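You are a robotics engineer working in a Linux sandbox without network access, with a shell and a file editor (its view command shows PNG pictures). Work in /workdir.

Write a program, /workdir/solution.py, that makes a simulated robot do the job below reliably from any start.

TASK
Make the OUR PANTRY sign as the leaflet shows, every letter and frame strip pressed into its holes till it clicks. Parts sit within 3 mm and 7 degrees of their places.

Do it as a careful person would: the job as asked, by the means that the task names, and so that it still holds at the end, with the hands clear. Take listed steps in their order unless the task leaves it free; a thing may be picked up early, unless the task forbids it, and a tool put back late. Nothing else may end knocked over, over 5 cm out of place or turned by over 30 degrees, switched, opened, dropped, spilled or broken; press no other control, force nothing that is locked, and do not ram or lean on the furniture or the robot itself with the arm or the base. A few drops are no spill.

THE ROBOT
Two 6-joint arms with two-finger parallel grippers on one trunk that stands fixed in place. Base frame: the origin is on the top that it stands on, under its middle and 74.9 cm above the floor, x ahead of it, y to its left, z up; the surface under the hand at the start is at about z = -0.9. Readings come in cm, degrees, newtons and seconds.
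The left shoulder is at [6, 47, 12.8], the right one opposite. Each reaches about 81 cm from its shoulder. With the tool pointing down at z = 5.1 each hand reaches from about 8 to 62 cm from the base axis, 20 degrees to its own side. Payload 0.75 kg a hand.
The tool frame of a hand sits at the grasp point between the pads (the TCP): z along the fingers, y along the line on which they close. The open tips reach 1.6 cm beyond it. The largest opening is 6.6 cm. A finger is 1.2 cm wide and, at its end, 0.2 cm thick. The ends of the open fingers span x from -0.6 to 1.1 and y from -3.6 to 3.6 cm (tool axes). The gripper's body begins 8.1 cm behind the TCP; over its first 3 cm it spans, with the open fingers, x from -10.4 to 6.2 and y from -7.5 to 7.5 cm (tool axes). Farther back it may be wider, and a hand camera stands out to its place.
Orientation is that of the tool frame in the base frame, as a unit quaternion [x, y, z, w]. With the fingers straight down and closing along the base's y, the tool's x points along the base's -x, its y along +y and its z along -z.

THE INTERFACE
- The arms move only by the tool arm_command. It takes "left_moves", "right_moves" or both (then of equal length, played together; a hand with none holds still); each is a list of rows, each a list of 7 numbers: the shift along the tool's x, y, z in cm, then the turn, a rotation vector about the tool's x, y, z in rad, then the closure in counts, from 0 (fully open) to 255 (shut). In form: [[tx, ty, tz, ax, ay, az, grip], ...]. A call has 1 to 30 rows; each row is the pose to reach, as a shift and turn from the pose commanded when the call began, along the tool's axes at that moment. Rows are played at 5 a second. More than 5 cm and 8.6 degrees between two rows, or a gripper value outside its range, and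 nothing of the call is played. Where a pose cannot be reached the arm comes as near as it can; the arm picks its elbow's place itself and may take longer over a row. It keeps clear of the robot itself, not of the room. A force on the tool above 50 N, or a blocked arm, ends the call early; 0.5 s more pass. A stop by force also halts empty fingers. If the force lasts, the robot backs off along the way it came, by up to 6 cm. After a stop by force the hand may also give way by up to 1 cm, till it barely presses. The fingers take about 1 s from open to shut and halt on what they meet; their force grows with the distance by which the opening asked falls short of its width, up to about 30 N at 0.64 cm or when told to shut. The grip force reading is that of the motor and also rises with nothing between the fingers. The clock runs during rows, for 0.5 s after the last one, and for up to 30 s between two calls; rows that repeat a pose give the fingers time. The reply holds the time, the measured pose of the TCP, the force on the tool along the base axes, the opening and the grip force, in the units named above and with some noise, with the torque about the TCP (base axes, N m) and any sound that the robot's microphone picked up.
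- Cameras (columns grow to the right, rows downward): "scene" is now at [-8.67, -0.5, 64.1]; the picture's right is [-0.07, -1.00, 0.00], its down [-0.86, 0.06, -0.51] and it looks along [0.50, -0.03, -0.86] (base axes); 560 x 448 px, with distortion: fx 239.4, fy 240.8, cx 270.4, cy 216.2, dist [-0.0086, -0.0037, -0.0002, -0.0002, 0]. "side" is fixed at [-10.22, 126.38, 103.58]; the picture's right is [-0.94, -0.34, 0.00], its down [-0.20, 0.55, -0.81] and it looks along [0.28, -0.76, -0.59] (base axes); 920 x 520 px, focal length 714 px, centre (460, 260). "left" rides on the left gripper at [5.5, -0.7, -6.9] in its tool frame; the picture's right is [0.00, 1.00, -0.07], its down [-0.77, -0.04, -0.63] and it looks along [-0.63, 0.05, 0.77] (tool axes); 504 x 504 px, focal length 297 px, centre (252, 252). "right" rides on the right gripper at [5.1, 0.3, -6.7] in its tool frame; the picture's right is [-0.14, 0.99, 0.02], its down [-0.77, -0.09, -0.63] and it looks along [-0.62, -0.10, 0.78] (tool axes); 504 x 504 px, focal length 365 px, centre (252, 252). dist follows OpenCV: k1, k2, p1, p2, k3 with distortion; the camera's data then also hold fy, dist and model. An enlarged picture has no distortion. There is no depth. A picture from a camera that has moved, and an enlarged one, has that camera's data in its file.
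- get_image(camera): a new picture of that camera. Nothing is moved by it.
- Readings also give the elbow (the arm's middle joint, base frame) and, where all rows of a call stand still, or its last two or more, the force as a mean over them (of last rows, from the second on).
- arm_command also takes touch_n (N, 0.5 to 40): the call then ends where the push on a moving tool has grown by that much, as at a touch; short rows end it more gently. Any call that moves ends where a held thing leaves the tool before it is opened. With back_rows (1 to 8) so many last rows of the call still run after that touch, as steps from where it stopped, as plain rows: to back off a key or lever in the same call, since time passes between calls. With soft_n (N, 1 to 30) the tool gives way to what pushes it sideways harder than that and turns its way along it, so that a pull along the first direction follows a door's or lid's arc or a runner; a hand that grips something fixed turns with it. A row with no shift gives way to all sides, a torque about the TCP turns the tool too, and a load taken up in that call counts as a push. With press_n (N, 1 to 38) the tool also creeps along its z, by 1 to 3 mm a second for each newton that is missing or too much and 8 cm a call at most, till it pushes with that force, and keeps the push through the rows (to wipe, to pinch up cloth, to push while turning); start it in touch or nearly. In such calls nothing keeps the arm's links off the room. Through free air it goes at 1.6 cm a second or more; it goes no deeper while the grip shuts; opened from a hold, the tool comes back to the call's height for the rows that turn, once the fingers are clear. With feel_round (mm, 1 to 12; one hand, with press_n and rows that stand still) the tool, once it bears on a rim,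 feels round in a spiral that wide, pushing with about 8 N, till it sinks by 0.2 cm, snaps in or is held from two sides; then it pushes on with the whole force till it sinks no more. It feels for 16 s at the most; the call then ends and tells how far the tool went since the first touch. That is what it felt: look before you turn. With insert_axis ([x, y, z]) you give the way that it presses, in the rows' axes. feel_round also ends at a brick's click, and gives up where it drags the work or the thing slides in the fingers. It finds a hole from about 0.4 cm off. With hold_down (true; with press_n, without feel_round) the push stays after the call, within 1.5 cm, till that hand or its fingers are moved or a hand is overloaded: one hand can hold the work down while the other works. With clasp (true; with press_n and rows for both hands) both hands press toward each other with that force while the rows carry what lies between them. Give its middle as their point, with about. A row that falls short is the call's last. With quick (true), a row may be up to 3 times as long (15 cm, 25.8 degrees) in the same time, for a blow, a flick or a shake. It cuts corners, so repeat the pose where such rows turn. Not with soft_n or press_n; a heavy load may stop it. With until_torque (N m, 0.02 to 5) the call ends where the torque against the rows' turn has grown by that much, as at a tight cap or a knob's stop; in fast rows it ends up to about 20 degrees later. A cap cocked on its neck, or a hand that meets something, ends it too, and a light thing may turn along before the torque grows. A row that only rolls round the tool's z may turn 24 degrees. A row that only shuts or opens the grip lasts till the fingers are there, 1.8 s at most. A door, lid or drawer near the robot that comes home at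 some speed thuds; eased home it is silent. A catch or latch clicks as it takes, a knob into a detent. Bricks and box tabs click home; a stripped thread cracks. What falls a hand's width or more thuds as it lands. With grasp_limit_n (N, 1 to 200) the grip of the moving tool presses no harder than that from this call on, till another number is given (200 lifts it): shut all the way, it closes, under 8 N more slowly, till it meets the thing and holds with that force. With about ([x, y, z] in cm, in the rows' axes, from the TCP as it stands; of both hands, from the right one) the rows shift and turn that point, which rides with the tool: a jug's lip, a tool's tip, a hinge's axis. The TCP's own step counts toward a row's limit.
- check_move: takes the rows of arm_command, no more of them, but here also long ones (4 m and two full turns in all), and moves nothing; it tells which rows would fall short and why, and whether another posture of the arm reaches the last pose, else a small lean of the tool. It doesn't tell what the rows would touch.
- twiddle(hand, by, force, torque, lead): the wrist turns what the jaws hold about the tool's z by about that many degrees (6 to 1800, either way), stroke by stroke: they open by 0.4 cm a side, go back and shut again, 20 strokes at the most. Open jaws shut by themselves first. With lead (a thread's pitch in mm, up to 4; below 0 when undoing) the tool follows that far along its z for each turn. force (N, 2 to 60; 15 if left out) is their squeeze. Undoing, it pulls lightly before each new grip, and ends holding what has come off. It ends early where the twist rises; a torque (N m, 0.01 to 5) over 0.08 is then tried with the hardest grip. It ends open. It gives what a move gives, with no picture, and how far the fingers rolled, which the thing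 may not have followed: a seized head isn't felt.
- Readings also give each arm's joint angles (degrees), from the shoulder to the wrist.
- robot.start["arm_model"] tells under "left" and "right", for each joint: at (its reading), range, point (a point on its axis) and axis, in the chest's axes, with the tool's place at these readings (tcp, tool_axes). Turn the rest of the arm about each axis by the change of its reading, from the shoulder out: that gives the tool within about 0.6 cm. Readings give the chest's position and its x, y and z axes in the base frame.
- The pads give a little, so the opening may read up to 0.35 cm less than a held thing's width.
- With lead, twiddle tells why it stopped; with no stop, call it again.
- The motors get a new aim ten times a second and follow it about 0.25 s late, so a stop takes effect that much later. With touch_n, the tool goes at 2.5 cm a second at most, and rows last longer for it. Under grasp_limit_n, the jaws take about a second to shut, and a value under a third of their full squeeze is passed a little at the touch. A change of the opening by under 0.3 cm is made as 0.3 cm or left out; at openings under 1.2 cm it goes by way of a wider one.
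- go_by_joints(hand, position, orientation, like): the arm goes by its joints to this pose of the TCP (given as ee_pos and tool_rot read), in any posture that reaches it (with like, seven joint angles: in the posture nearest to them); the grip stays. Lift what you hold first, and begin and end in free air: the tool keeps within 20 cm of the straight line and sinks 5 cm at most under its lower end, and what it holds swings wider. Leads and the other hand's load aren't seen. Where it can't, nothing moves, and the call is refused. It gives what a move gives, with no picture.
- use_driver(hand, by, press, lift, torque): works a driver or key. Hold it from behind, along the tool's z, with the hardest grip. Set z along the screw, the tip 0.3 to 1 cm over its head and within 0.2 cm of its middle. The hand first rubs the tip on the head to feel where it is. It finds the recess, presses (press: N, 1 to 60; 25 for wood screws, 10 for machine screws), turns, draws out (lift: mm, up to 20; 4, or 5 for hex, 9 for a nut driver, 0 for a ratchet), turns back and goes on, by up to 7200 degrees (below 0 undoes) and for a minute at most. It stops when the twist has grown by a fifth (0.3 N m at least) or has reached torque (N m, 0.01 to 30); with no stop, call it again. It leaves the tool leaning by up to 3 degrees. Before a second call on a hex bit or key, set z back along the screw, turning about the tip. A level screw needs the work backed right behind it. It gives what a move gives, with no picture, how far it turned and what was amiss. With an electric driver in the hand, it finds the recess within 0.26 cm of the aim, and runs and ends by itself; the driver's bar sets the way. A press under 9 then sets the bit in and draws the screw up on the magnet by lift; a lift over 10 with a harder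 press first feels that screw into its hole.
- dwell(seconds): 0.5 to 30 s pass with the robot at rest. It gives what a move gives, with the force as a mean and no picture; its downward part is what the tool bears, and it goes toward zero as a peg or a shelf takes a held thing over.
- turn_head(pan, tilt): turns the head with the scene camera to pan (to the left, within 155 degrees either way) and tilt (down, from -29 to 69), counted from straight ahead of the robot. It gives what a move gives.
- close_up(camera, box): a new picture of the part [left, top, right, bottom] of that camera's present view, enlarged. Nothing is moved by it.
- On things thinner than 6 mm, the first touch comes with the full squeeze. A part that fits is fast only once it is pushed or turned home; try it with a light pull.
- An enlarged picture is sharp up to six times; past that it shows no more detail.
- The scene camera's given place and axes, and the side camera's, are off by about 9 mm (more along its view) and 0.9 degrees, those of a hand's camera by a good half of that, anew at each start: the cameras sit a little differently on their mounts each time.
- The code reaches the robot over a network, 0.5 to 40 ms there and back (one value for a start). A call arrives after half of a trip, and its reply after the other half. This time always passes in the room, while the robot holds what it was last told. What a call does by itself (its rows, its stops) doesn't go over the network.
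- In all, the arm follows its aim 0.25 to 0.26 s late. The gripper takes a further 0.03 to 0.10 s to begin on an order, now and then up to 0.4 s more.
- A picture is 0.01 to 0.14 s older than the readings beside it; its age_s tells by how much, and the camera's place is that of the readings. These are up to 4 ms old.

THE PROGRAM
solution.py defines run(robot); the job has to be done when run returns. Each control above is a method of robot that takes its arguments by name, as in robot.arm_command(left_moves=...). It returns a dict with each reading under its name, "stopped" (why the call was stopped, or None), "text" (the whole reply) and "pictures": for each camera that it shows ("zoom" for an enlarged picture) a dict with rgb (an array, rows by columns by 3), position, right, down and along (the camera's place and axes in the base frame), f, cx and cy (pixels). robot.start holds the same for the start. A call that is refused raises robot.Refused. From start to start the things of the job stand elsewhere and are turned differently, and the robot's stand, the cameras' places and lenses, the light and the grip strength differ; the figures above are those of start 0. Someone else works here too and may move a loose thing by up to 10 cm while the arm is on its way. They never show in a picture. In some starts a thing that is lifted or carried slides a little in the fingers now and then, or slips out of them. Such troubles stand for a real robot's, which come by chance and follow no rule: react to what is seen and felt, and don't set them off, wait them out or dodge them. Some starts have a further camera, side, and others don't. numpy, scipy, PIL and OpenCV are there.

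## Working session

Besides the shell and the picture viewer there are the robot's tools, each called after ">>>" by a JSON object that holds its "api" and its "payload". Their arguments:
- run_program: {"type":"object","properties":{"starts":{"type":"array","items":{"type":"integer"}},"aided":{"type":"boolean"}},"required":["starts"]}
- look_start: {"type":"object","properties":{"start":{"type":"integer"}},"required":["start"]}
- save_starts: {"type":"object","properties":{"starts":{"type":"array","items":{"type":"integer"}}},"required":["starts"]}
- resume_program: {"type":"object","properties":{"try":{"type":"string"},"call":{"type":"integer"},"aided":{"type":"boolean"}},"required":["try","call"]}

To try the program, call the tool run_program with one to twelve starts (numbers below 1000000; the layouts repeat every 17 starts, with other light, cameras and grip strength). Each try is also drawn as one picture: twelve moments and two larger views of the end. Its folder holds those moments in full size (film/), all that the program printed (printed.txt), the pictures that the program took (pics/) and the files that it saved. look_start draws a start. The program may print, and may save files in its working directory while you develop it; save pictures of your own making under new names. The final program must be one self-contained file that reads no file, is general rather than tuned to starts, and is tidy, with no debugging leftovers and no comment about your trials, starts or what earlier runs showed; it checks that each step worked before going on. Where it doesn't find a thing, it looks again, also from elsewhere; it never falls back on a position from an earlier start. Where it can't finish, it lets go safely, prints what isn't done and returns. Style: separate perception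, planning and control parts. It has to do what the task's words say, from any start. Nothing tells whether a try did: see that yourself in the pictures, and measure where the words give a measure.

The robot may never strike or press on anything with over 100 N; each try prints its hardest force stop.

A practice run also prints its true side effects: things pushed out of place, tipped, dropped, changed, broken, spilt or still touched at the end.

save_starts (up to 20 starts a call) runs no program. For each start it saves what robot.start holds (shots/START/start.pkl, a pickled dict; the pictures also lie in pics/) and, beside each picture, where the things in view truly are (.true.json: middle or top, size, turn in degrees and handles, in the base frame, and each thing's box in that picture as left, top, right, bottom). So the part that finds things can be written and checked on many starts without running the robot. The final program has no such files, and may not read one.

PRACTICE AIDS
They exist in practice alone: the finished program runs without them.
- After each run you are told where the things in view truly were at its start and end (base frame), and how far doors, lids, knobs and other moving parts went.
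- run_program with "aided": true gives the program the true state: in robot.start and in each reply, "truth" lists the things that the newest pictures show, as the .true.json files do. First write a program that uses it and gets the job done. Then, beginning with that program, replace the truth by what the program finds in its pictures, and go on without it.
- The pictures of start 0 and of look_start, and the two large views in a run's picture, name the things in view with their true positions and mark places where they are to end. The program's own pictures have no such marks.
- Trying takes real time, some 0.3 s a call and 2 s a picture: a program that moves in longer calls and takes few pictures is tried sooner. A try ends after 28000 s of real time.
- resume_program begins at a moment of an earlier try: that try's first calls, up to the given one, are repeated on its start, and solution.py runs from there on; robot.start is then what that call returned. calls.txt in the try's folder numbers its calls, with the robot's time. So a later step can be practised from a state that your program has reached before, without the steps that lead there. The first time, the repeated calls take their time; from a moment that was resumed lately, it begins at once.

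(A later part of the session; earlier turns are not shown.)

```bash
cd /workdir; wc -l src/*; cat src/60_job*
```

```text
   121 src/00_geometry.py
    48 src/10_kitdata.py
   326 src/11_kit.py
   162 src/20_robot.py
   220 src/30_views.py
   388 src/31_parts.py
   369 src/40_planning.py
   255 src/50_control.py
   475 src/60_job.py
  2364 total
# ======================================================================================
# The job
# ======================================================================================

HEAD_POSES = ((0, 57), (20, 57), (-20, 57), (0, 45), (0, 68))
PARKING = np.array([26.0, 58.0, 22.0])
ATTEMPTS = 6


@dataclass
class Grip:
    """A part in a hand: the load has its pose in the tool frame, and the origin is where it was taken from."""
    arm: Arm
    hold: Hold
    load: Part
    origin: np.ndarray
    setbacks: int = 0

    @property
    def part(self):
        return Part(self.load.shape, self.arm.pose @ self.load.pose)

    @property
    def firm(self):
        return -0.45 < self.arm.gap - self.hold.width < 0.2

    @property
    def crosswise(self):
        """Whether the opening, less the pads' give, shows that a strip is held by its other two faces."""
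        shape = self.load.shape
        other = shape.height + 2 * shape.half_size[1] - self.hold.width
        return shape.is_strip and abs(self.arm.gap + 0.1 - other) < abs(self.arm.gap + 0.1 - self.hold.width)


class Job:
    def __init__(self, robot):
        self.link = Link(robot)
        self.kinematics = {hand: Kinematics(robot.start, hand) for hand in HANDS}
        self.arms = {hand: Arm(self.link, self.kinematics[hand]) for hand in HANDS}
        self.eyes = Eyes(self.link, self.kinematics)
        self.bench = self.planner = self.grip = None
        self.surveyed = False
        self.unclicked = {}  # slots whose part sits in its holes, with the clicks heard before it went in

    def run(self):
        going = self.persist(self.set_up)
        for _ in range(2):
            while going and self.bench.open_slots:
                slot = self.bench.open_slots[0]
                going = self.persist(self.install, slot) or slot in self.unclicked
            going = going and self.persist(self.check_sign)
            if not going or not self.bench.open_slots:
                break
        self.persist(self.clear_hands)
        left = [slot[0] for slot in (self.bench.open_slots if self.bench else SLOTS)]
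        left += [slot[0] + ' (no click)' for slot in self.unclicked]
        print('Not done: ' + ', '.join(left) if left else 'The sign is complete.')

    def persist(self, step, *arguments):
        """Tries a step again after each setback, a few times, and tells whether it worked."""
        for attempt in range(ATTEMPTS):
            try:
                if attempt:
                    self.recover()
                step(*arguments)
                return True
            except Setback as setback:
                print(f'Setback: {setback}')
        return False

    def recover(self):
        """Gets the hands into free air, and takes nothing on the table for known."""
        self.surveyed = False
        if self.grip:
            self.grip = replace(self.grip, setbacks=self.grip.setbacks + 1) if self.grip.firm else None
        for arm in sorted(self.arms.values(), key=self.carries):
            if not self.carries(arm) and arm.opening < arm.gap + 0.3 < FULL_GAP:
                arm.set_opening(arm.gap + 0.7)
            if self.bench and not self.parked(arm):
                arm.shift(UP * max(self.bench.holder_top + HOVER + 2.5 - arm.pose[2, 3], 0.5))

    def carries(self, arm):
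        return self.grip is not None and self.grip.arm is arm

    # ----- moving about -----

    @staticmethod
    def parking(arm):
        return arm.kinematics.inverse(make_pose(DOWN, PARKING * (1, arm.kinematics.side, 1)))

    def parked(self, arm):
        return abs(arm.aim - self.parking(arm)).max() < 5 * DEG

    def park(self, *hands):
        for arm in map(self.arms.get, hands):
            if not self.parked(arm):
                self.move(arm, self.parking(arm))

    def move(self, arm, q):
        if not arm.tracked:
            arm.jump(arm.aim)
        load = self.grip.load if self.carries(arm) else None
        arm.travel(self.planner.path(arm.hand, arm.aim, q, load), speed=14 if load else 20)
        if load and not self.grip.firm:
            raise Setback(f'the {load.shape.kind} has slipped')

    def clear_hands(self):
        """Lays down what is still held, and takes both hands away from the work."""
        if self.grip:
            self.set_down(self.grip.origin)
        if self.planner:
            self.park(*HANDS)

    # ----- getting to know the place -----

    def set_up(self):
        """Finds the sign and the leaflet, then uses the sign's holes to measure the errors of arms and cameras."""
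        for arm in self.arms.values():
            arm.jump(self.parking(arm))
        sight = self.first_sight()
        arms = [self.sight_from_postures(arm) for arm in self.arms.values()]
        pose, scale, camera, misfit = calibrate(self.bench.sign.pose, self.eyes.overview.stated, [sight], arms)
        print('CAL', pose[:3, 3], yaw_of(pose) / DEG, scale * 33.6, misfit, [len(a[1]) for a in arms])  # DEBUG
        if misfit > 1.2:
            raise Setback('the views of the sign do not agree')
        self.eyes.overview.pose = camera
        self.map_bench(pose, scale)
        dump('cal', (pose, scale, camera, self.kinematics, self.bench.leaflet.pose))  # DEBUG

    def first_sight(self):
        height = SIGN_SIZE[2] - 0.6
        for pan, tilt in HEAD_POSES:
            self.eyes.turn_head(pan, tilt)
            for x, y in ((33, -3), (33, 14), (33, -20), (22, -3)):
                view = self.eyes.scene(np.array([x, y, height]), 52)
                sight = sight_sign(view, height, 1.0, least=20)
                if sight:
                    scale = (view.eye[2] - height) / sight.camera[2, 3]
                    pose = view.pose @ inv(make_pose(sight.camera[:3, :3], sight.camera[:3, 3] * scale))
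                    pose = make_pose(rot_z(yaw_of(pose)), at_height(pose[:3, 3], height))
                    self.eyes.overview.pose = pose @ make_pose(sight.camera[:3, :3], sight.camera[:3, 3] * scale)
                    self.map_bench(pose, scale)
                    return sight
        raise Setback('the sign is not in sight')

    def map_bench(self, sign_pose, scale):
        bench = Bench(sign_pose, scale)
        for x, y in ((52, 0), (52, 15), (52, -15)):
            bench.leaflet = find_leaflet(self.eyes.scene(np.array([x, y, 0]), 75), bench.sign, bench.table)
            print('leaflet', bench.leaflet.score, bench.leaflet.middle, yaw_of(bench.leaflet.pose) / DEG)  # DEBUG
            if bench.leaflet.score > 0.5:
                self.bench, self.planner = bench, Planner(bench, self.kinematics)
                return
        raise Setback('the leaflet is not in sight')

    def sight_from_postures(self, arm):
        kinematics, views, sights = arm.kinematics, [], []
        camera = View(self.link.robot.start['pictures'][arm.hand], kinematics.mount)
        for hull in finger_hulls(FULL_GAP, 0.2):
            camera.cover(hull)
        arm.opening = FULL_GAP
        for posture in self.planner.calibration_postures(arm.hand, camera, 9):
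            self.move(arm, posture)
            view, q = self.eyes.hand(arm.hand)
            views.append(view)
            sights.append((q, sight_sign(view, self.bench.sign.pose[2, 3], self.bench.scale)))
        self.park(arm.hand)
        sights = [(q, sight) for q, sight in sights if sight]
        if len(sights) < 6:
            raise Setback(f'the {arm.hand} camera saw too little of the sign')
        return kinematics, sights, find_finger_ends(views, FULL_GAP, kinematics.stated_mount)

    def find_sign(self):
        """Looks for the sign anew, with the empty hands out of the way."""
        self.park(*(hand for hand, arm in self.arms.items() if not self.carries(arm)))
        sign, found = self.bench.sign, []
        for width, turn, enough in ((56, 40, 0.75), (80, 180, 0.55)):
            view = self.eyes.scene(sign.middle, width)
            found.append(find_body(view, sign.shape, sign.pose, width / 4, turn))
            seen = max(found, key=lambda each: each.score)
            print('sign', seen.score, difference(seen.pose, sign.pose))  # DEBUG
            if seen.score > enough:
                sign.pose = seen.pose
                return view
        raise Setback('the sign is not in sight')

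    def survey(self):
        """Finds the sign and the loose parts: from the head, and what is needed next and still lacking from the hands."""
        bench, kind = self.bench, self.bench.open_slots[0][0]
        middle = self.find_sign()
        left, right = (self.eyes.scene(np.array([27, y, bench.table]), 56) for y in (30, -30))
        tiles = [(view, (x, y), 12) for x in (20, 43) for view, y in
                 ((left, 41), (left, 19), (middle, 0), (right, -19), (right, -41))]
        bench.loose = []
        take_stock(bench, tiles)
        if bench.lacking[kind] and bench.shapes[kind].is_letter:
            self.find_stray(bench.shapes[kind], tiles)
        for x, y in grid((32, 16, 46), (0, 20, -20, 38, -38)):
            if not any(part.shape.kind == kind for part in bench.loose):
                take_stock(bench, [(view, (x, y), 12) for view in self.look_from(np.array([x, y, bench.table]), [UP], 30)])
        bench.holder_marks += [replace(part) for part in bench.loose]
        self.surveyed = True
        print('stock', ' '.join(f'{p.shape.kind[0]}{p.middle[:2].round(1)}{p.score:.2f}' for p in bench.loose[::-1]))  # DEBUG

    def find_stray(self, shape, tiles):
        """Takes a closer look at the likeliest places of a fallen letter."""
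        for _ in range(3):
            guess = stray_letter(self.bench, shape, tiles)
            if guess and self.inspect(guess):
                self.bench.loose.append(guess)
                return

    def inspect(self, part):
        """Measures from several sides how a part lies, and tells whether it is there."""
        turns = np.radians((90, 270) if part.shape.is_strip else (0, 90, 180, 270)) + yaw_of(part.pose)
        views = self.look_from(part.middle, [unit(UP + 0.5 * rot_z(turn)[:, 0]) for turn in turns], 22)
        if len(views) < 2:
            views += self.look_from(part.middle, [UP, unit(np.array([-0.7, 0, 1]))], 22)
        seen = (strip_from_sides if part.shape.is_strip else letter_from_sides)(part, views, self.bench)
        print('   sides', part.shape.kind, round(seen.score, 2), seen.middle, seen.pose[2, :3], len(views), part.middle)  # DEBUG
        part.inspected, part.other_roll = True, seen.other_roll
        return self.confirm(part, seen)

    def confirm(self, part, seen):
        """Takes over what a closer look has shown of a part, and tells whether it is there."""
        if seen.score < 0.5:
            self.bench.mirages.append(part)
            return False
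        part.pose, part.score = seen.pose, seen.score
        return True

    def look_from(self, point, directions, distance):
        """Pictures of a point from these directions, taken with the nearer hand."""
        arm = self.arms[HANDS[int(point[1] < 0)]]
        self.park(other_hand(arm.hand))
        arm.opening, views = FULL_GAP, []
        for direction in directions:
            q = self.planner.viewpoint(arm.hand, point, direction, distance)
            if q is not None:
                self.move(arm, q)
                views.append(self.eyes.hand(arm.hand)[0])
                views[-1].slack = 0.08
        return views

    def check_sign(self):
        """Looks whether every part is in its place, and opens the slots of those that are not."""
        self.find_sign()
        view, seated = self.eyes.scene(self.bench.sign.middle, 44), self.bench.seated
        for slot, part in zip(list(self.bench.sign.shape.seated), seated):
            print('check', slot[0], support(part, [view], seated))  # DEBUG
            if support(part, [view], seated) < 0.3:
                self.reopen(slot)

    def reopen(self, slot):
        self.bench.unseat(slot)
        self.unclicked.pop(slot, None)
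        self.surveyed = False

    # ----- one part -----

    def install(self, slot):
        print('=====', slot, self.link.readings['t'])  # DEBUG
        if slot not in self.unclicked:
            self.bring(slot)
        pegs = self.bench.shapes[slot[0]].pegs
        for share in (0.5, 0.3, 0.7):
            if self.link.clicks == self.unclicked[slot]:
                self.press_from_above(slot, pegs[0] + share * (pegs[1] - pegs[0]))
        if self.link.clicks == self.unclicked[slot]:
            raise Setback(f'the {slot[0]} does not click')
        del self.unclicked[slot]

    def bring(self, slot):
        for _ in range(6):
            route = self.planner.route(self.grip.part, slot, self.grip.hold) if self.grip else self.pick_up(slot)
            if route is None or self.grip.setbacks > 1:
                self.grip.hold.cost += 2
                self.set_down(self.grip.origin)
            elif route.action in ('set down', 'tip over'):
                self.set_down(route.target)
                self.surveyed &= route.action == 'set down'
            elif route.action == 'hand over':
                self.hand_over(route.target, route.next_hold)
            elif self.insert(slot, route.target):
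                return
        raise Setback(f'the {slot[0]} does not get to its place')

    def hover(self, hold, part):
        """Brings the open hand above its hold on a part, and gives the picture from there."""
        arm = self.arms[hold.hand]
        self.park(other_hand(arm.hand))
        arm.opening = FULL_GAP
        self.move(arm, arm.joints_for(shifted(part.pose @ hold.tool, UP * (HOVER + 0.8))))
        return self.eyes.hand(arm.hand)[0]

    def approach(self, slot):
        """Brings a hand over the part for a slot, and measures the part with that hand's camera."""
        if not self.surveyed:
            self.survey()
        for _ in range(4):
            for part in self.bench.loose:
                doubtful = not part.inspected and (part.shape.is_strip or part.score < 0.7)
                if part.shape.kind == slot[0] and doubtful and not self.inspect(part):
                    raise Setback(f'the {slot[0]} is not where it was')
            part, route = self.planner.choose(slot)
            print('route', route.action, route.hold.hand, round(route.cost, 1), route.hold.width, route.hold.tool[:3, 2])  # DEBUG
            view, others = self.hover(route.hold, part), self.bench.others(part)
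            seen = fit_part(part, (0.3, 0.3, 0.02, 0.1, 0.1, 2), [view], others)
            change = difference(seen.pose, part.pose)
            print('   hover', round(seen.score, 2), change * [1, 1, 1, 57, 57, 57], part.shape.is_letter and shows_pegs(seen, view))  # DEBUG
            if not part.inspected and (seen.score < 0.7 or shows_pegs(seen, view)):
                part.score = 0.0
            elif not self.confirm(part, seen):
                raise Setback(f'the {slot[0]} has moved')
            elif norm(change[:3]) < 0.6 and norm(change[3:]) < 8 * DEG:
                return part, route, self.planner.finger_play(route.hold, part, others)
        raise Setback(f'the {slot[0]} does not look the same twice')

    def pick_up(self, slot):
        for _ in range(3):
            part, route, play = self.approach(slot)
            self.grip = self.take_hold(part, route.hold, max(play, 0.2))
            if not self.grip.crosswise:
                break
            self.let_go(route.hold, part)
            part.pose, part.other_roll = rolled(part, part.other_roll).pose, -part.other_roll
        else:
            raise Setback(f'it is not clear how the {slot[0]} lies')
        self.bench.loose.remove(part)
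        self.grip.arm.shift(UP * self.planner.rise_to_clear(part))
        if not self.grip.firm:
            raise Setback(f'the {slot[0]} did not come along')
        return route

    def take_hold(self, part, hold, play):
        """Slides the fingers round a part and shuts them. A hold that fails is shunned after."""
        arm, tool = self.arms[hold.hand], part.pose @ hold.tool
        arm.opening, axis = min(hold.width + 2 * play, FULL_GAP), -tool[:3, 2]
        ends = on_fingers(FINGER_END, arm.opening)
        arm.home_in(shifted(tool, axis * 1.7 / max(axis[2], 0.7)), ends, play / 2, axis)
        for back in (0.5, 0.15, 0, 0, 0):
            arm.glide(shifted(tool, axis * back), speed=4, free=False)
            miss = arm.miss(tool, ends).mean(axis=0)
            if miss @ axis > back + 0.4:
                hold.cost += 1.5
                arm.glide(shifted(tool, axis * 3), free=False)
                raise Setback(f'the fingers met something on their way to the {part.shape.kind}')
            if norm(miss) < 0.13:
                break
        arm.set_opening(0)
        grip = Grip(arm, hold, Part(part.shape, between_fingers(inv(arm.pose) @ part.pose, hold)), part.pose)
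        print('   grasp', miss, arm.miss(tool, ends).mean(axis=0), play, arm.gap - hold.width, arm.force)  # DEBUG
        if not grip.firm:
            hold.cost += 1.5
            arm.set_opening(max(hold.width, arm.gap) + 2 * play)
            arm.glide(shifted(tool, axis * 3), free=False)
            raise Setback(f'the fingers did not get the {part.shape.kind}')
        return grip

    def measure_load(self, q, views):
        grip = self.grip
        load = pose_in_hand(grip.load, grip.hold, grip.arm.kinematics.tool_pose(q), views)
        print('   load', round(load.score, 2), to_vector(inv(grip.load.pose) @ load.pose) * [1, 1, 1, 57, 57, 57])  # DEBUG
        if load.score > 0.4:
            grip.load = load

    def carry_over(self, pose, height):
        arm = self.grip.arm
        self.park(other_hand(arm.hand))
        self.move(arm, arm.joints_for(shifted(pose @ inv(self.grip.load.pose), UP * height)))

    def let_go(self, hold, part):
        """Opens the fingers as far as the part's neighbours allow, draws them back and lifts the hand."""
        arm, self.grip = self.arms[hold.hand], None
        arm.set_opening(hold.width + 2 * max(self.planner.finger_play(hold, part, self.bench.others(part)), 0.25))
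        back = -2 * arm.pose[:3, 2]
        arm.shift(back)
        arm.shift(UP * (self.planner.rise_to_clear(part) - back[2]))

    def set_down(self, pose):
        arm = self.grip.arm
        self.carry_over(pose, self.planner.rise_to_clear(Part(self.grip.load.shape, pose)))
        view, q = self.eyes.hand(arm.hand)
        self.measure_load(q, [view])
        tool = pose @ inv(self.grip.load.pose)
        arm.home_in(shifted(tool, UP), [FINGER_END], 0.12)
        for above in (0.6, 0.25, 0):
            arm.glide(shifted(tool, UP * above), speed=3, free=False)
            if arm.miss(tool, FINGER_END)[2] > above + 0.3:
                break
        self.bench.loose.append(self.grip.part)
        self.let_go(self.grip.hold, self.bench.loose[-1])

    def hand_over(self, pose, hold):
        """Holds the part out in the air, and has the other hand take it."""
        giver, taker = self.grip.arm, self.arms[hold.hand]
        self.carry_over(pose, 0)
        tool = self.grip.part.pose @ hold.tool
        taker.opening = FULL_GAP
        self.move(taker, taker.joints_for(stand_off(taker.hand, tool)))
        taker.glide(shifted(tool, -4 * tool[:3, 2]))
        (across, _), (view, q) = self.eyes.hand(taker.hand), self.eyes.hand(giver.hand)
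        across.slack = 0.1
        self.measure_load(q, [view, across])
        try:
            grip = self.take_hold(self.grip.part, hold, 0.8)
            giver.set_opening(self.grip.hold.width + 1.6)
            self.grip = replace(grip, origin=self.grip.origin)
        finally:
            empty, tool = (taker, tool) if self.carries(giver) else (giver, giver.pose)
            empty.glide(shifted(tool, -4 * tool[:3, 2]), free=False)
            empty.glide(stand_off(empty.hand, tool), speed=14)

    def sight_seat(self, place):
        """Measures the sign and the held part. Gives the part's seat (a pose on the sign) where the arm has to
        put it, or None if the sign is not where it was."""
        sign, held = self.bench.sign, self.grip.part
        view, q = self.eyes.hand(self.grip.arm.hand)
        scene = self.eyes.scene((sign.middle + held.middle) / 2, 42)
        true = fit_part(sign, (1, 1, 0.01, 0.01, 0.01, 3), [scene], [held], reach=0.7)
        seen = fit_part(true, (0.3, 0.3, 0.05, 0.1, 0.1, 1), [view], [held])
        print('   sign', round(true.score, 2), difference(true.pose, sign.pose) * [1, 1, 1, 57, 57, 57], round(seen.score, 2), difference(seen.pose @ place, true.pose @ place) * [1, 1, 1, 57, 57, 57])  # DEBUG
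        if true.score < 0.6:
            return None
        sign.pose, seen = true.pose, seen if seen.score > 0.5 else true
        scene.pose = seen.pose @ inv(true.pose) @ scene.pose
        self.measure_load(q, [view] if held.shape.is_letter else [view, scene])
        return seen.pose @ place

    def insert(self, slot, goal):
        """Puts the held part into its holes, presses it as it is held, and lets go.
        False if the sign has moved meanwhile."""
        arm, shape = self.grip.arm, self.grip.load.shape
        place, clicks = inv(self.bench.sign.pose) @ goal, self.link.clicks
        for _ in range(4):
            self.carry_over(self.bench.sign.pose @ place, HOVER)
            seat = self.sight_seat(place)
            if seat is None:
                self.find_sign()
                return False
            if lower_pegs(arm, seat, self.grip.load):
                break
            arm.shift(UP * (HOVER - 1))
        else:
            raise Setback(f'the pegs of the {shape.kind} do not find their holes')
        hold, self.grip, self.unclicked[slot] = self.grip.hold, None, clicks
        self.bench.seat(slot)
        if self.link.clicks == clicks:
            arm.press(transform(arm.pose, FINGER_END), limit=30, slide=0.25)
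        self.let_go(hold, Part(shape, self.bench.sign.pose @ place))
        return True

    def press_from_above(self, slot, point):
        """Looks whether the part is still in its holes, and presses on a point of it with the finger ends."""
        if not self.surveyed:
            self.find_sign()
        part = self.bench.part_in(slot)
        hold = self.planner.press(part, point, min(HANDS, key=lambda hand: self.parked(self.arms[hand])))
        if hold is None:
            raise Setback(f'no hand can press on the {slot[0]}')
        arm = self.arms[hold.hand]
        seen = fit_part(part, (0.3, 0.3, 0.1, 1, 1, 2), [self.hover(hold, part)], self.bench.others(part))
        print('   seated', hold.hand, round(hold.cost, 1), hold.width, round(seen.score, 2), difference(seen.pose, part.pose) * [1, 1, 1, 57, 57, 57])  # DEBUG
        if seen.score < 0.5 or norm(seen.middle - part.middle) > 0.6:
            self.reopen(slot)
            raise Setback(f'the {slot[0]} is not in its holes')
        tool, arm.opening = seen.pose @ hold.tool, hold.width
        arm.home_in(shifted(tool, UP * 0.5), [FINGER_END], 0.15)
        arm.glide(shifted(tool, UP * -0.1), speed=2, free=False)
        arm.press(transform(tool, FINGER_END), limit=44, slide=0.8)
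        arm.shift(UP * (HOVER - 1))


def run(robot):
    Job(robot).run()
```

```bash
cd /workdir; cat src/31_parts*
```

```text
LOOSE_SPREAD = (1, 1, 1, 12, 12, 12)


def find_edges(view, shade, edges, reach):
    """For each edge point: how far along its direction the picture shows the edge, and whether it is clear."""
    pixels, pixel = view.project(edges.points), 1 / view.pixels_per_cm(edges.points)
    way = view.project(edges.points + edges.lighter * pixel[:, None]) - pixels

    def grey(steps):
        return sample(view.grey(shade), pixels[:, None] + steps[..., None] * way[:, None])

    shares = np.linspace(-1, 1, 33)
    steps = np.maximum(reach / pixel, 2)[:, None] * shares
    best = ((grey(steps + 1) - grey(steps - 1)) * (1 - 0.3 * shares ** 2)).argmax(axis=1)
    step = steps[np.arange(len(best)), best]
    profile = grey(step[:, None] + np.arange(-2, 3))
    before, peak, after = (profile[:, 2:] - profile[:, :3]).T
    step = step + np.clip(0.5 * (before - after) / np.minimum(before - 2 * peak + after, -1e-6), -1, 1)
    clear = (peak > 3 + np.where(edges.outline, 0.1, 0.03) * profile[:, 3]) & (abs(shares[best]) < 1)
    return step * pixel, clear


def shown_edges(view, part, others):
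    edges = part.edges_from(view.eye, others)
    return edges[view.shows(view.project(edges.points), 5) & ((edges.points - view.eye) @ view.pose[:3, 2] > 1)]


def support(part, views, others=()):
    """The share of the part's edges that the pictures bear out; a short side counts as much as a long one."""
    hits, sides = [], []
    for view in views:
        edges = shown_edges(view, part, others)
        offsets, clear = find_edges(view, part.shape.shade, edges, 0.2)
        hits += list(clear & (abs(offsets) < 0.04 + 0.5 / view.pixels_per_cm(edges.points) + view.slack / 2))
        x, y, _ = (edges.lighter @ part.pose[:3, :3]).T
        sides += list(np.where(abs(x) > 0.6, x > 0, 2 + (y > 0)))
    counts = np.bincount(np.int32(sides), minlength=4)
    weights = np.minimum(counts, 12 if part.shape.is_strip else 1000)
    return (weights / np.maximum(counts, 1))[np.int32(sides)] @ hits / max(weights.sum(), 20)


def fit_part(guess, spread, views, others=(), frame=None, reach=0.45):
    """Lays a part's edges onto those in the pictures. The spread tells how far it may lie from the guess:
    in cm along and in degrees about the axes of the frame, or else the base axes at its middle."""
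    frame = make_pose(position=guess.middle) if frame is None else frame
    spread = np.r_[spread[:3], np.radians(spread[3:]), np.repeat([view.slack for view in views], 3)]
    state = np.zeros(len(spread))

    def moved(slip=0.0):
        return replace(guess, pose=shifted(frame @ from_vector(state) @ inv(frame) @ guess.pose, slip))

    for reach in np.geomspace(reach, 0.08, 5 + 2 * (reach > 0.6)):
        rows, misses, noises = [], [], []
        for index, view in enumerate(views):
            slip = slice(6 + 3 * index, 9 + 3 * index)
            edges = shown_edges(view, moved(state[slip]), others)
            offsets, clear = find_edges(view, guess.shape.shade, edges, reach)
            edges = edges[clear]
            local = edges.placed(inv(frame))
            block = np.zeros((len(edges.points), len(state)))
            block[:, :3], block[:, 3:6] = local.lighter, np.cross(local.points - state[:3], local.lighter)
            block[:, slip] = edges.lighter
            rows.append(block * spread)
            misses.append(offsets[clear] + block @ state)
            noises.append(np.hypot(0.4 / view.pixels_per_cm(edges.points), 0.03))
        rows, misses, noises = np.vstack(rows), np.concatenate(misses), np.concatenate(noises)
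        for tolerance in reach * np.array([1, 0.5, 0.3, 0.2]):
            left_over = (misses - rows @ (state / spread)) / np.maximum(tolerance, noises)
            weighted = rows.T / ((1 + left_over ** 2) * noises ** 2)
            state = spread * np.linalg.solve(weighted @ rows + np.eye(len(state)), weighted @ misses)
    part = moved()
    part.score = support(part, views, others)
    return part


def best_fit(guesses, spread, views, others=(), enough=0.9, favour=0.03, **options):
    """The best of the fits from several guesses, with a favour for the first; a good enough one ends the search."""
    fits = []
    for guess in guesses:
        fits.append(fit_part(guess, spread, views, others, **options))
        if fits[-1].score >= enough:
            break
    return max(fits, key=lambda fit: fit.score + favour * (fit is fits[0]))


class Patch:
    """A picture's gradients, laid flat on a level square round a centre, in which to look for a shape.
    The outlines of other parts are blanked out."""

    CELL = 0.2

    def __init__(self, view, shape, centre, reach, others=()):
        self.view, self.shape, self.centre = view, shape, centre
        self.reach, self.radius = int(reach / self.CELL), int((norm(shape.half_size) + 2) / self.CELL)
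        cells = np.arange(-2 * (self.reach + self.radius), 2 * (self.reach + self.radius) + 1) * self.CELL / 2
        points = centre + at_height(grid(cells, cells), 0).reshape(len(cells), len(cells), 3)
        flat = cv2.GaussianBlur(np.log(sample(view.grey(shape.shade), view.project(points)) + 15), (0, 0), 1.1)
        slopes, points = np.stack(np.gradient(flat), axis=-1)[::2, ::2], points[::2, ::2].reshape(-1, 3)
        free, behind = view.shows(view.project(points)), points + 8 * unit(points - view.eye)
        for other in others:
            free &= other.hides(behind, view.eye, 0.2) == other.hides(behind, view.eye, -0.2)
        slopes = slopes * free.reshape(len(slopes), -1, 1)
        self.slopes = np.float32(slopes / (norm(slopes, axis=-1, keepdims=True) + 0.1))

    def shifts_to(self, places):
        """The rows and columns of the shifts at which the shape appears when its middle is at the places."""
        flat = self.view.on_plane(self.view.project(places), self.centre[2]) - self.centre
        return tuple(np.clip(np.int32(np.round(flat[:, :2] / self.CELL)) + self.reach, 0, 2 * self.reach).T)

    def _matches(self, edges):
        """How well the edges fit at each shift."""
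        eye = self.view.eye
        flat = eye + (edges.points - eye) * (self.centre[2] - eye[2]) / (edges.points[:, 2:] - eye[2])
        cells = np.clip(np.int32(np.round((flat - self.centre)[:, :2] / self.CELL)) + self.radius, 0, 2 * self.radius)
        (top, left), (bottom, right) = cells.min(axis=0), cells.max(axis=0) + 1
        template = np.zeros((bottom - top, right - left, 2), np.float32)
        np.add.at(template, tuple((cells - (top, left)).T), unit(edges.lighter[:, :2]) / len(cells))
        window = self.slopes[top:bottom + 2 * self.reach, left:right + 2 * self.reach]
        return cv2.matchTemplate(window, template, cv2.TM_CCORR)

    def matches(self, pose):
        """How well the shape fits at each shift from the pose; a strip has to fit along both its sides."""
        edges = Part(self.shape, pose).edges_from(self.view.eye)
        if not self.shape.is_strip:
            return self._matches(edges)
        left = edges.lighter @ np.cross(UP, pose[:3, 0]) > 0
        return np.minimum(self._matches(edges[left]), self._matches(edges[~left]))

    def candidates(self, poses, least):
        """Places for the shape, which is tried in each of a series of poses; the best come first."""
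        poses = [shifted(pose, at_height(self.centre - transform(pose, self.shape.middle), 0)) for pose in poses]
        scores = np.array([self.matches(pose) for pose in poses])
        peaks = np.argwhere((scores >= maximum_filter(scores, (5, 9, 9))) & (scores > least))
        for peak in peaks[np.argsort(-scores[tuple(peaks.T)])]:
            shift = at_height((peak[1:] - self.reach) * self.CELL, 0)
            yield Part(self.shape, shifted(poses[peak[0]], shift), scores[tuple(peak)], self.view)


def find_body(view, shape, pose, reach, turn):
    """Looks for a large level body within a reach and a turn (degrees) of a pose."""
    poses = [pose @ make_pose(rot_z(angle * DEG)) for angle in np.arange(-turn, turn, 1.25)]
    candidates = Patch(view, shape, pose[:3, 3], reach).candidates(poses, 0.1)
    return best_fit([*itertools.islice(candidates, 6), Part(shape, pose)], (1, 1, 0.01, 0.01, 0.01, 3), [view])


def find_leaflet(view, sign, table):
    view.cover(transform(sign.pose, grid((-1, 1), (-1, 1), (-1, 0)) * np.r_[sign.shape.half_size + 0.3, 1.5]))
    found = [find_body(view, Leaflet(), make_pose(position=(x, 0, table + LEAFLET_FOOT)), 18, 35) for x in (43, 57)]
    return max(found, key=lambda leaflet: leaflet.score)


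def is_grey(letter, bench):
    """Whether what looks like a letter is darker than its ground, and greyer than wood."""
    edges = shown_edges(letter.view, letter, ())
    edges = edges[edges.outline]
    inner, outer = (np.median(sample(letter.view.rgb, letter.view.project(edges.points + step * edges.lighter)), axis=0)
                    for step in (-0.4, 0.4))
    red, _, blue = (inner + 3) / (outer + 3)
    return warmth(inner) < 0.88 * warmth(outer) and blue > (0.8 if bench.beyond_rim(letter.middle) < 1 else 1.1) * red


def overlap(part, other):
    """Whether the two parts claim the same piece of the picture."""
    reach = np.linspace(-0.9, 0.9, 9)
    inner = at_height(grid(reach, reach) * part.shape.half_size, part.shape.height / 2)
    inner = transform(part.pose, inner[part.shape.outline_distance(inner) < -0.1])
    return np.mean(other.hides(inner + 5 * unit(inner - part.view.eye), part.view.eye, 0.1)) > 0.5


def lying_poses(shape, bench):
    """How a part may lie in its holder, at every turn; a strip may also rest on it with one end."""
    turns = np.arange(0, 2 * np.pi / len(shape.symmetries), min(0.45 / norm(shape.half_size), 9 * DEG))
    pitches = np.radians([0] if shape.is_letter else [-4, 0, 4])
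    return [make_pose(rot_z(turn) @ rot_y(pitch), UP * bench.holder_top) for pitch, turn in grid(pitches, turns)]


def rough_places(bench, shape, tile):
    """The likeliest places of a shape in a tile, which is a view, a centre and a reach."""
    view, centre, reach = tile
    patch = Patch(view, shape, at_height(centre, bench.holder_top), reach)
    return list(itertools.islice(patch.candidates(lying_poses(shape, bench), 0.14), 400))


def slid(part):
    """The part and, as only its ends tell where a strip lies lengthwise, that strip slid either way."""
    slides = (0, 0.8, -0.8, 1.6, -1.6, 2.4, -2.4) if part.shape.is_strip else (0,)
    return [replace(part, pose=shifted(part.pose, slide * part.pose[:3, 0])) for slide in slides]


def likely_parts(bench, places_by_tile):
    """Fits at the likeliest places that nothing else takes up."""
    def is_free(part):
        return (bench.leaflet.distance(part.middle) > 2 and not on_robot_plate(part.middle)
                and not any(overlap(part, other) for other in known))

    known = bench.loose + bench.seated
    rough = [part for places in places_by_tile for part in itertools.islice(filter(is_free, places), 12)]
    for part in sorted(rough, key=lambda part: -part.score)[:24]:
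        spread = (1, 1, 0.1, 1, 1, 8) if part.shape.is_letter else (1, 1, 0.3, 5, 5, 8)
        yield best_fit(slid(part), spread, [part.view], known)


def take_stock(bench, tiles):
    """Adds the lacking parts that are plain to see to the loose ones."""
    def merit(part):
        """What was there before is likely to be there again. An R also has all the edges of a P."""
        return (part.score + 0.15 * (part.among(bench.holder_marks) > 0) - 0.2 * part.among(bench.mirages)
                - 0.1 * (part.shape.kind == 'P'))

    places = {kind: [rough_places(bench, bench.shapes[kind], tile) for tile in tiles] for kind in bench.lacking}
    for kinds, least in ((['long strip'], 0.8), (STRIP_SIZES, 0.8), (LETTER_OUTLINES, 0.68),
                         (['long strip'], 0.6), (['short strip'], 0.6)):
        candidates = [part for kind in kinds if bench.lacking[kind] for part in likely_parts(bench, places[kind])]
        for part in sorted(candidates, key=merit, reverse=True):
            if (bench.lacking[part.shape.kind] and merit(part) > least and (part.shape.is_strip or is_grey(part, bench))
                    and not any(overlap(part, other) for other in bench.loose + bench.seated)):
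                bench.loose.append(part)


def stray_letter(bench, shape, tiles):
    """A guess at a fallen letter: the plainest patch of the letters' colour that no part accounts for; or None."""
    known, places, colours, samples = bench.loose + bench.seated, [], [], [np.zeros((0, 3))]
    for view, centre, reach in tiles:
        points = at_height(centre + grid(*[np.arange(1 - reach, reach - 0.5, 0.25)] * 2), bench.table)
        points = points[view.shows(view.project(points)) & (bench.leaflet.distance(points) > 0)]
        logs = np.log(sample(view.rgb, view.project(points)) + 15)
        colour = np.column_stack([0.25 * logs[:, 1], np.diff(logs)])
        samples += [colour[part.hides(points, view.eye, -0.25)] for part in known if part.shape.is_letter]
        free = ~np.any([on_robot_plate(points), *(part.hides(points, view.eye, 0.25) for part in known)], axis=0)
        places.append(view.on_plane(view.project(points[free]), bench.holder_top + 0.5))
        colours.append(colour[free])
    likes = cKDTree(np.vstack(samples)).query_ball_point(np.vstack(colours), 0.05, return_length=True)
    places = np.vstack(places)[likes > 8]
    guesses = []
    for patch in cKDTree(places).query_ball_point(places[::10], 2.0):
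        guess = Part(shape, make_pose(position=places[patch].mean(axis=0) - shape.middle))
        astray = min(part.distance(guess.middle) for part in [bench.sign, *known] if not part.shape.is_strip)
        merit = min(len(patch), 80) + 0.1 * len(patch) - 5 * max(astray - 5, 0) - 25 * guess.among(bench.mirages, 3)
        guesses.append((merit, guess))
    return max(guesses, key=lambda each: each[0], default=(0, None))[1]


def at_heights(part, heights):
    """The part moved along the line of sight on which it was found, with its middle at each height."""
    ray = part.middle - part.view.eye if part.view else UP
    return [replace(part, pose=shifted(part.pose, ray * (height - part.middle[2]) / ray[2])) for height in heights]


def rolled(part, angle):
    middle = make_pose(position=part.shape.middle)
    return replace(part, pose=part.pose @ middle @ make_pose(rot_x(angle)) @ inv(middle))


def peg_evidence(part, views):
    """How strongly the places of a part's pegs stand out, in their wood's colour, from what lies to either side.
    Pegs under a part that lies face up cannot be seen, and count as fairly sure."""
    if part.pose[2, 2] > 0.7:
        return 0.25
    evidence = [0.0]
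    for view, peg in itertools.product(views, part.shape.pegs):
        points = transform(part.pose, peg + grid((-0.15, 0, 0.15), (-0.15, 0.15), (-0.3, -0.45, -0.6)))
        aside = part.pose[:3, 0] if part.shape.is_strip else 0.7 * unit(np.cross(part.pose[:3, 2], view.eye - points[0]))
        points = points[~part.hides(points, view.eye) & view.shows(view.project(points), 12)]
        if len(points) > 8:
            before, on, after = (np.log(sample(view.rgb, view.project(points + aside * k)) + 15) for k in (-1, 0, 1))
            contrast = np.minimum(norm(on - before, axis=1), norm(on - after, axis=1))
            evidence.append(np.mean(contrast * (on[:, 0] > on[:, 2] + 0.4)))
    return np.mean(sorted(evidence)[-3:])


def strip_from_sides(strip, views, bench):
    """How a strip lies, at the height and roll that fit best; it also gets the likelier quarter turn from there."""
    views, others = views + [strip.view] * (strip.view is not None), bench.others(strip)
    heights = bench.holder_top + strip.shape.height / 2 + np.array([0, -0.7, -1.4, 0.7, 1.4, 2.1])
    seen = best_fit(at_heights(strip, [strip.middle[2], *heights]), LOOSE_SPREAD, views, others, reach=0.8)
    seen = best_fit(slid(seen), LOOSE_SPREAD, views, others)
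    fits = [fit_part(rolled(seen, k * np.pi / 2), LOOSE_SPREAD, views, others) for k in range(4)]
    merits = [0.5 * fit.score + peg_evidence(fit, views) for fit in fits]
    print('   pegs', np.round([(each.pose[2, 2], each.score, peg_evidence(each, views)) for each in fits], 2).tolist())  # DEBUG
    best = np.argmax(merits)
    seen = replace(fits[best], other_roll=np.copysign(np.pi / 2, merits[best - 3] - merits[best - 1]))
    level = fit_part(levelled(seen, bench), (1, 1, 0.01, 0.001, 0.001, 5), views, others)
    nearly_level = norm(difference(level.pose, seen.pose)[3:]) < 7 * DEG
    return level if nearly_level and level.score > seen.score - 0.1 else seen


def levelled(strip, bench):
    """The strip laid level on its lowest face, and on its holder if it is about that high."""
    axis, pegged = abs(strip.pose[2, :3]).argmax(), bench.holder_top + strip.shape.height / 2
    level = turn_onto(strip.pose[:3, axis] * strip.pose[2, axis], UP) @ strip.pose[:3, :3]
    middle = at_height(strip.middle, pegged) if axis == 2 and abs(strip.middle[2] - pegged) < 0.35 else strip.middle
    return replace(strip, pose=make_pose(level, middle - level @ strip.shape.middle))


def attitudes(step):
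    """Rotations that cover all there are, about a step apart."""
    for tilt in np.linspace(0, np.pi, round(np.pi / step) + 1):
        for side in np.linspace(0, 2 * np.pi, int(2 * np.pi * np.sin(tilt) / step) + 1, endpoint=False):
            yield from (rot_z(turn) @ rot_x(tilt) @ rot_z(side) for turn in np.arange(0, 2 * np.pi, step))


def letter_from_sides(letter, views, bench):
    """How a letter lies: it is tried in every attitude, at every place near by, in all the pictures at once."""
    shape, centre = letter.shape, letter.middle
    others = [other for other in bench.others(letter) if other.distance(centre) < 8]
    steps = np.arange(-2.6, 2.7, 0.2)
    places = at_height(centre, bench.table) + grid(steps, steps, np.arange(0.6, 5, 0.3))
    patches = [Patch(view, shape, centre, 5, others) for view in views]
    shifts, rough = [patch.shifts_to(places) for patch in patches], []
    for rotation in attitudes(20 * DEG):
        pose = make_pose(rotation, centre - rotation @ shape.middle)
        scores = sum(patch.matches(pose)[shift] for patch, shift in zip(patches, shifts))
        rough.append(Part(shape, shifted(pose, places[scores.argmax()] - centre), scores.max()))
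    rough.sort(key=lambda part: -part.score)
    fits = [fit_part(part, LOOSE_SPREAD, views, others) for part in rough[:60]]
    return max(fits, key=lambda fit: fit.score + 0.4 * min(peg_evidence(fit, views), 0.6) - bench.intrusion(fit, others))


def shows_pegs(letter, view):
    """Whether pegs stand up from what was taken for a letter's face."""
    middle = make_pose(position=letter.shape.middle)
    flips = [letter.pose @ middle @ make_pose(turn(np.pi)) @ inv(middle) for turn in (rot_x, rot_y)]
    return any(peg_evidence(Part(letter.shape, pose), [view]) > 0.25 for pose in flips)


def between_fingers(pose, hold):
    """A held part's pose in the tool frame, centred and squared by the pads."""
    ends = make_pose(position=FINGER_END)
    offset = to_vector(inv(ends) @ pose @ hold.tool @ ends) * (1, 0, 1, 1, 1, 0)
    return ends @ from_vector(offset) @ inv(ends) @ inv(hold.tool)


def pose_in_hand(load, hold, tool, views):
    """The held part, with its pose in the tool frame as the pictures show it; it may have slid."""
    ends = tool @ make_pose(position=FINGER_END)
    guess = inv(ends) @ tool @ between_fingers(load.pose, hold)
    slides = [np.zeros(6), *(side * step for step in np.diag([0.5, 0, 0.4, 0, 0.15, 0])[::2] for side in (1, -1))]
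    seen = best_fit([Part(load.shape, ends @ from_vector(slide) @ guess) for slide in slides],
                    (0.3, 0.03, 0.12, 0.3 if load.shape.is_strip else 2, 4, 2), views,
                    enough=0.75, favour=0.08, frame=ends)
    return replace(seen, pose=inv(tool) @ seen.pose)


class Eyes:
    """Takes the pictures, and marks in each where the arms are in the way."""

    def __init__(self, link, kinematics):
        self.link, self.kinematics = link, kinematics
        self.overview = None

    def turn_head(self, pan, tilt):
        self.link.call('turn_head', pan=pan, tilt=tilt)
        self.link.call('dwell', seconds=0.5)
        picture = self.link.call('get_image', camera='scene')['pictures']['scene']
        self.overview = View(picture, stated_pose(picture))

    def scene(self, point, width):
        """An enlarged picture from the head that shows so wide a field round a point."""
        size = self.overview.size
        half = size * min(width * self.overview.pixels_per_cm(point) / size[0], 1) / 2
        centre = np.clip(self.overview.project(point), half, size - half)
        box = [int(value) for value in (*(centre - half), *(centre + half))]
        view = View(self.link.call('close_up', camera='scene', box=box)['pictures']['zoom'], self.overview.pose, 0.06)
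        for hand in HANDS:
            self._cover_arm(view, hand)
        return view

    def hand(self, hand):
        """A picture from a hand's camera, and the joint readings at which it was taken."""
        kinematics = self.kinematics[hand]
        picture = self.link.call('get_image', camera=hand)['pictures'][hand]
        q = (kinematics.joints_in(self.link.readings)
             + kinematics.inverse(stated_pose(picture) @ inv(kinematics.stated_mount))) / 2
        view = View(picture, kinematics.tool_pose(q) @ kinematics.mount, 0.02)
        self._cover_fingers(view, hand, q, 0.12)
        self._cover_arm(view, other_hand(hand))
        return view, q

    def _cover_fingers(self, view, hand, q, margin):
        for hull in finger_hulls(self.link.readings[hand + '_finger_gap'] + 0.1, margin):
            view.cover(transform(self.kinematics[hand].tool_pose(q), hull))

    def _cover_arm(self, view, hand):
        q = self.kinematics[hand].joints_in(self.link.readings)
        self._cover_fingers(view, hand, q, 0.3)
        view.cover_balls(self.kinematics[hand].balls(q, self.link.readings[hand + '_finger_gap']))
```

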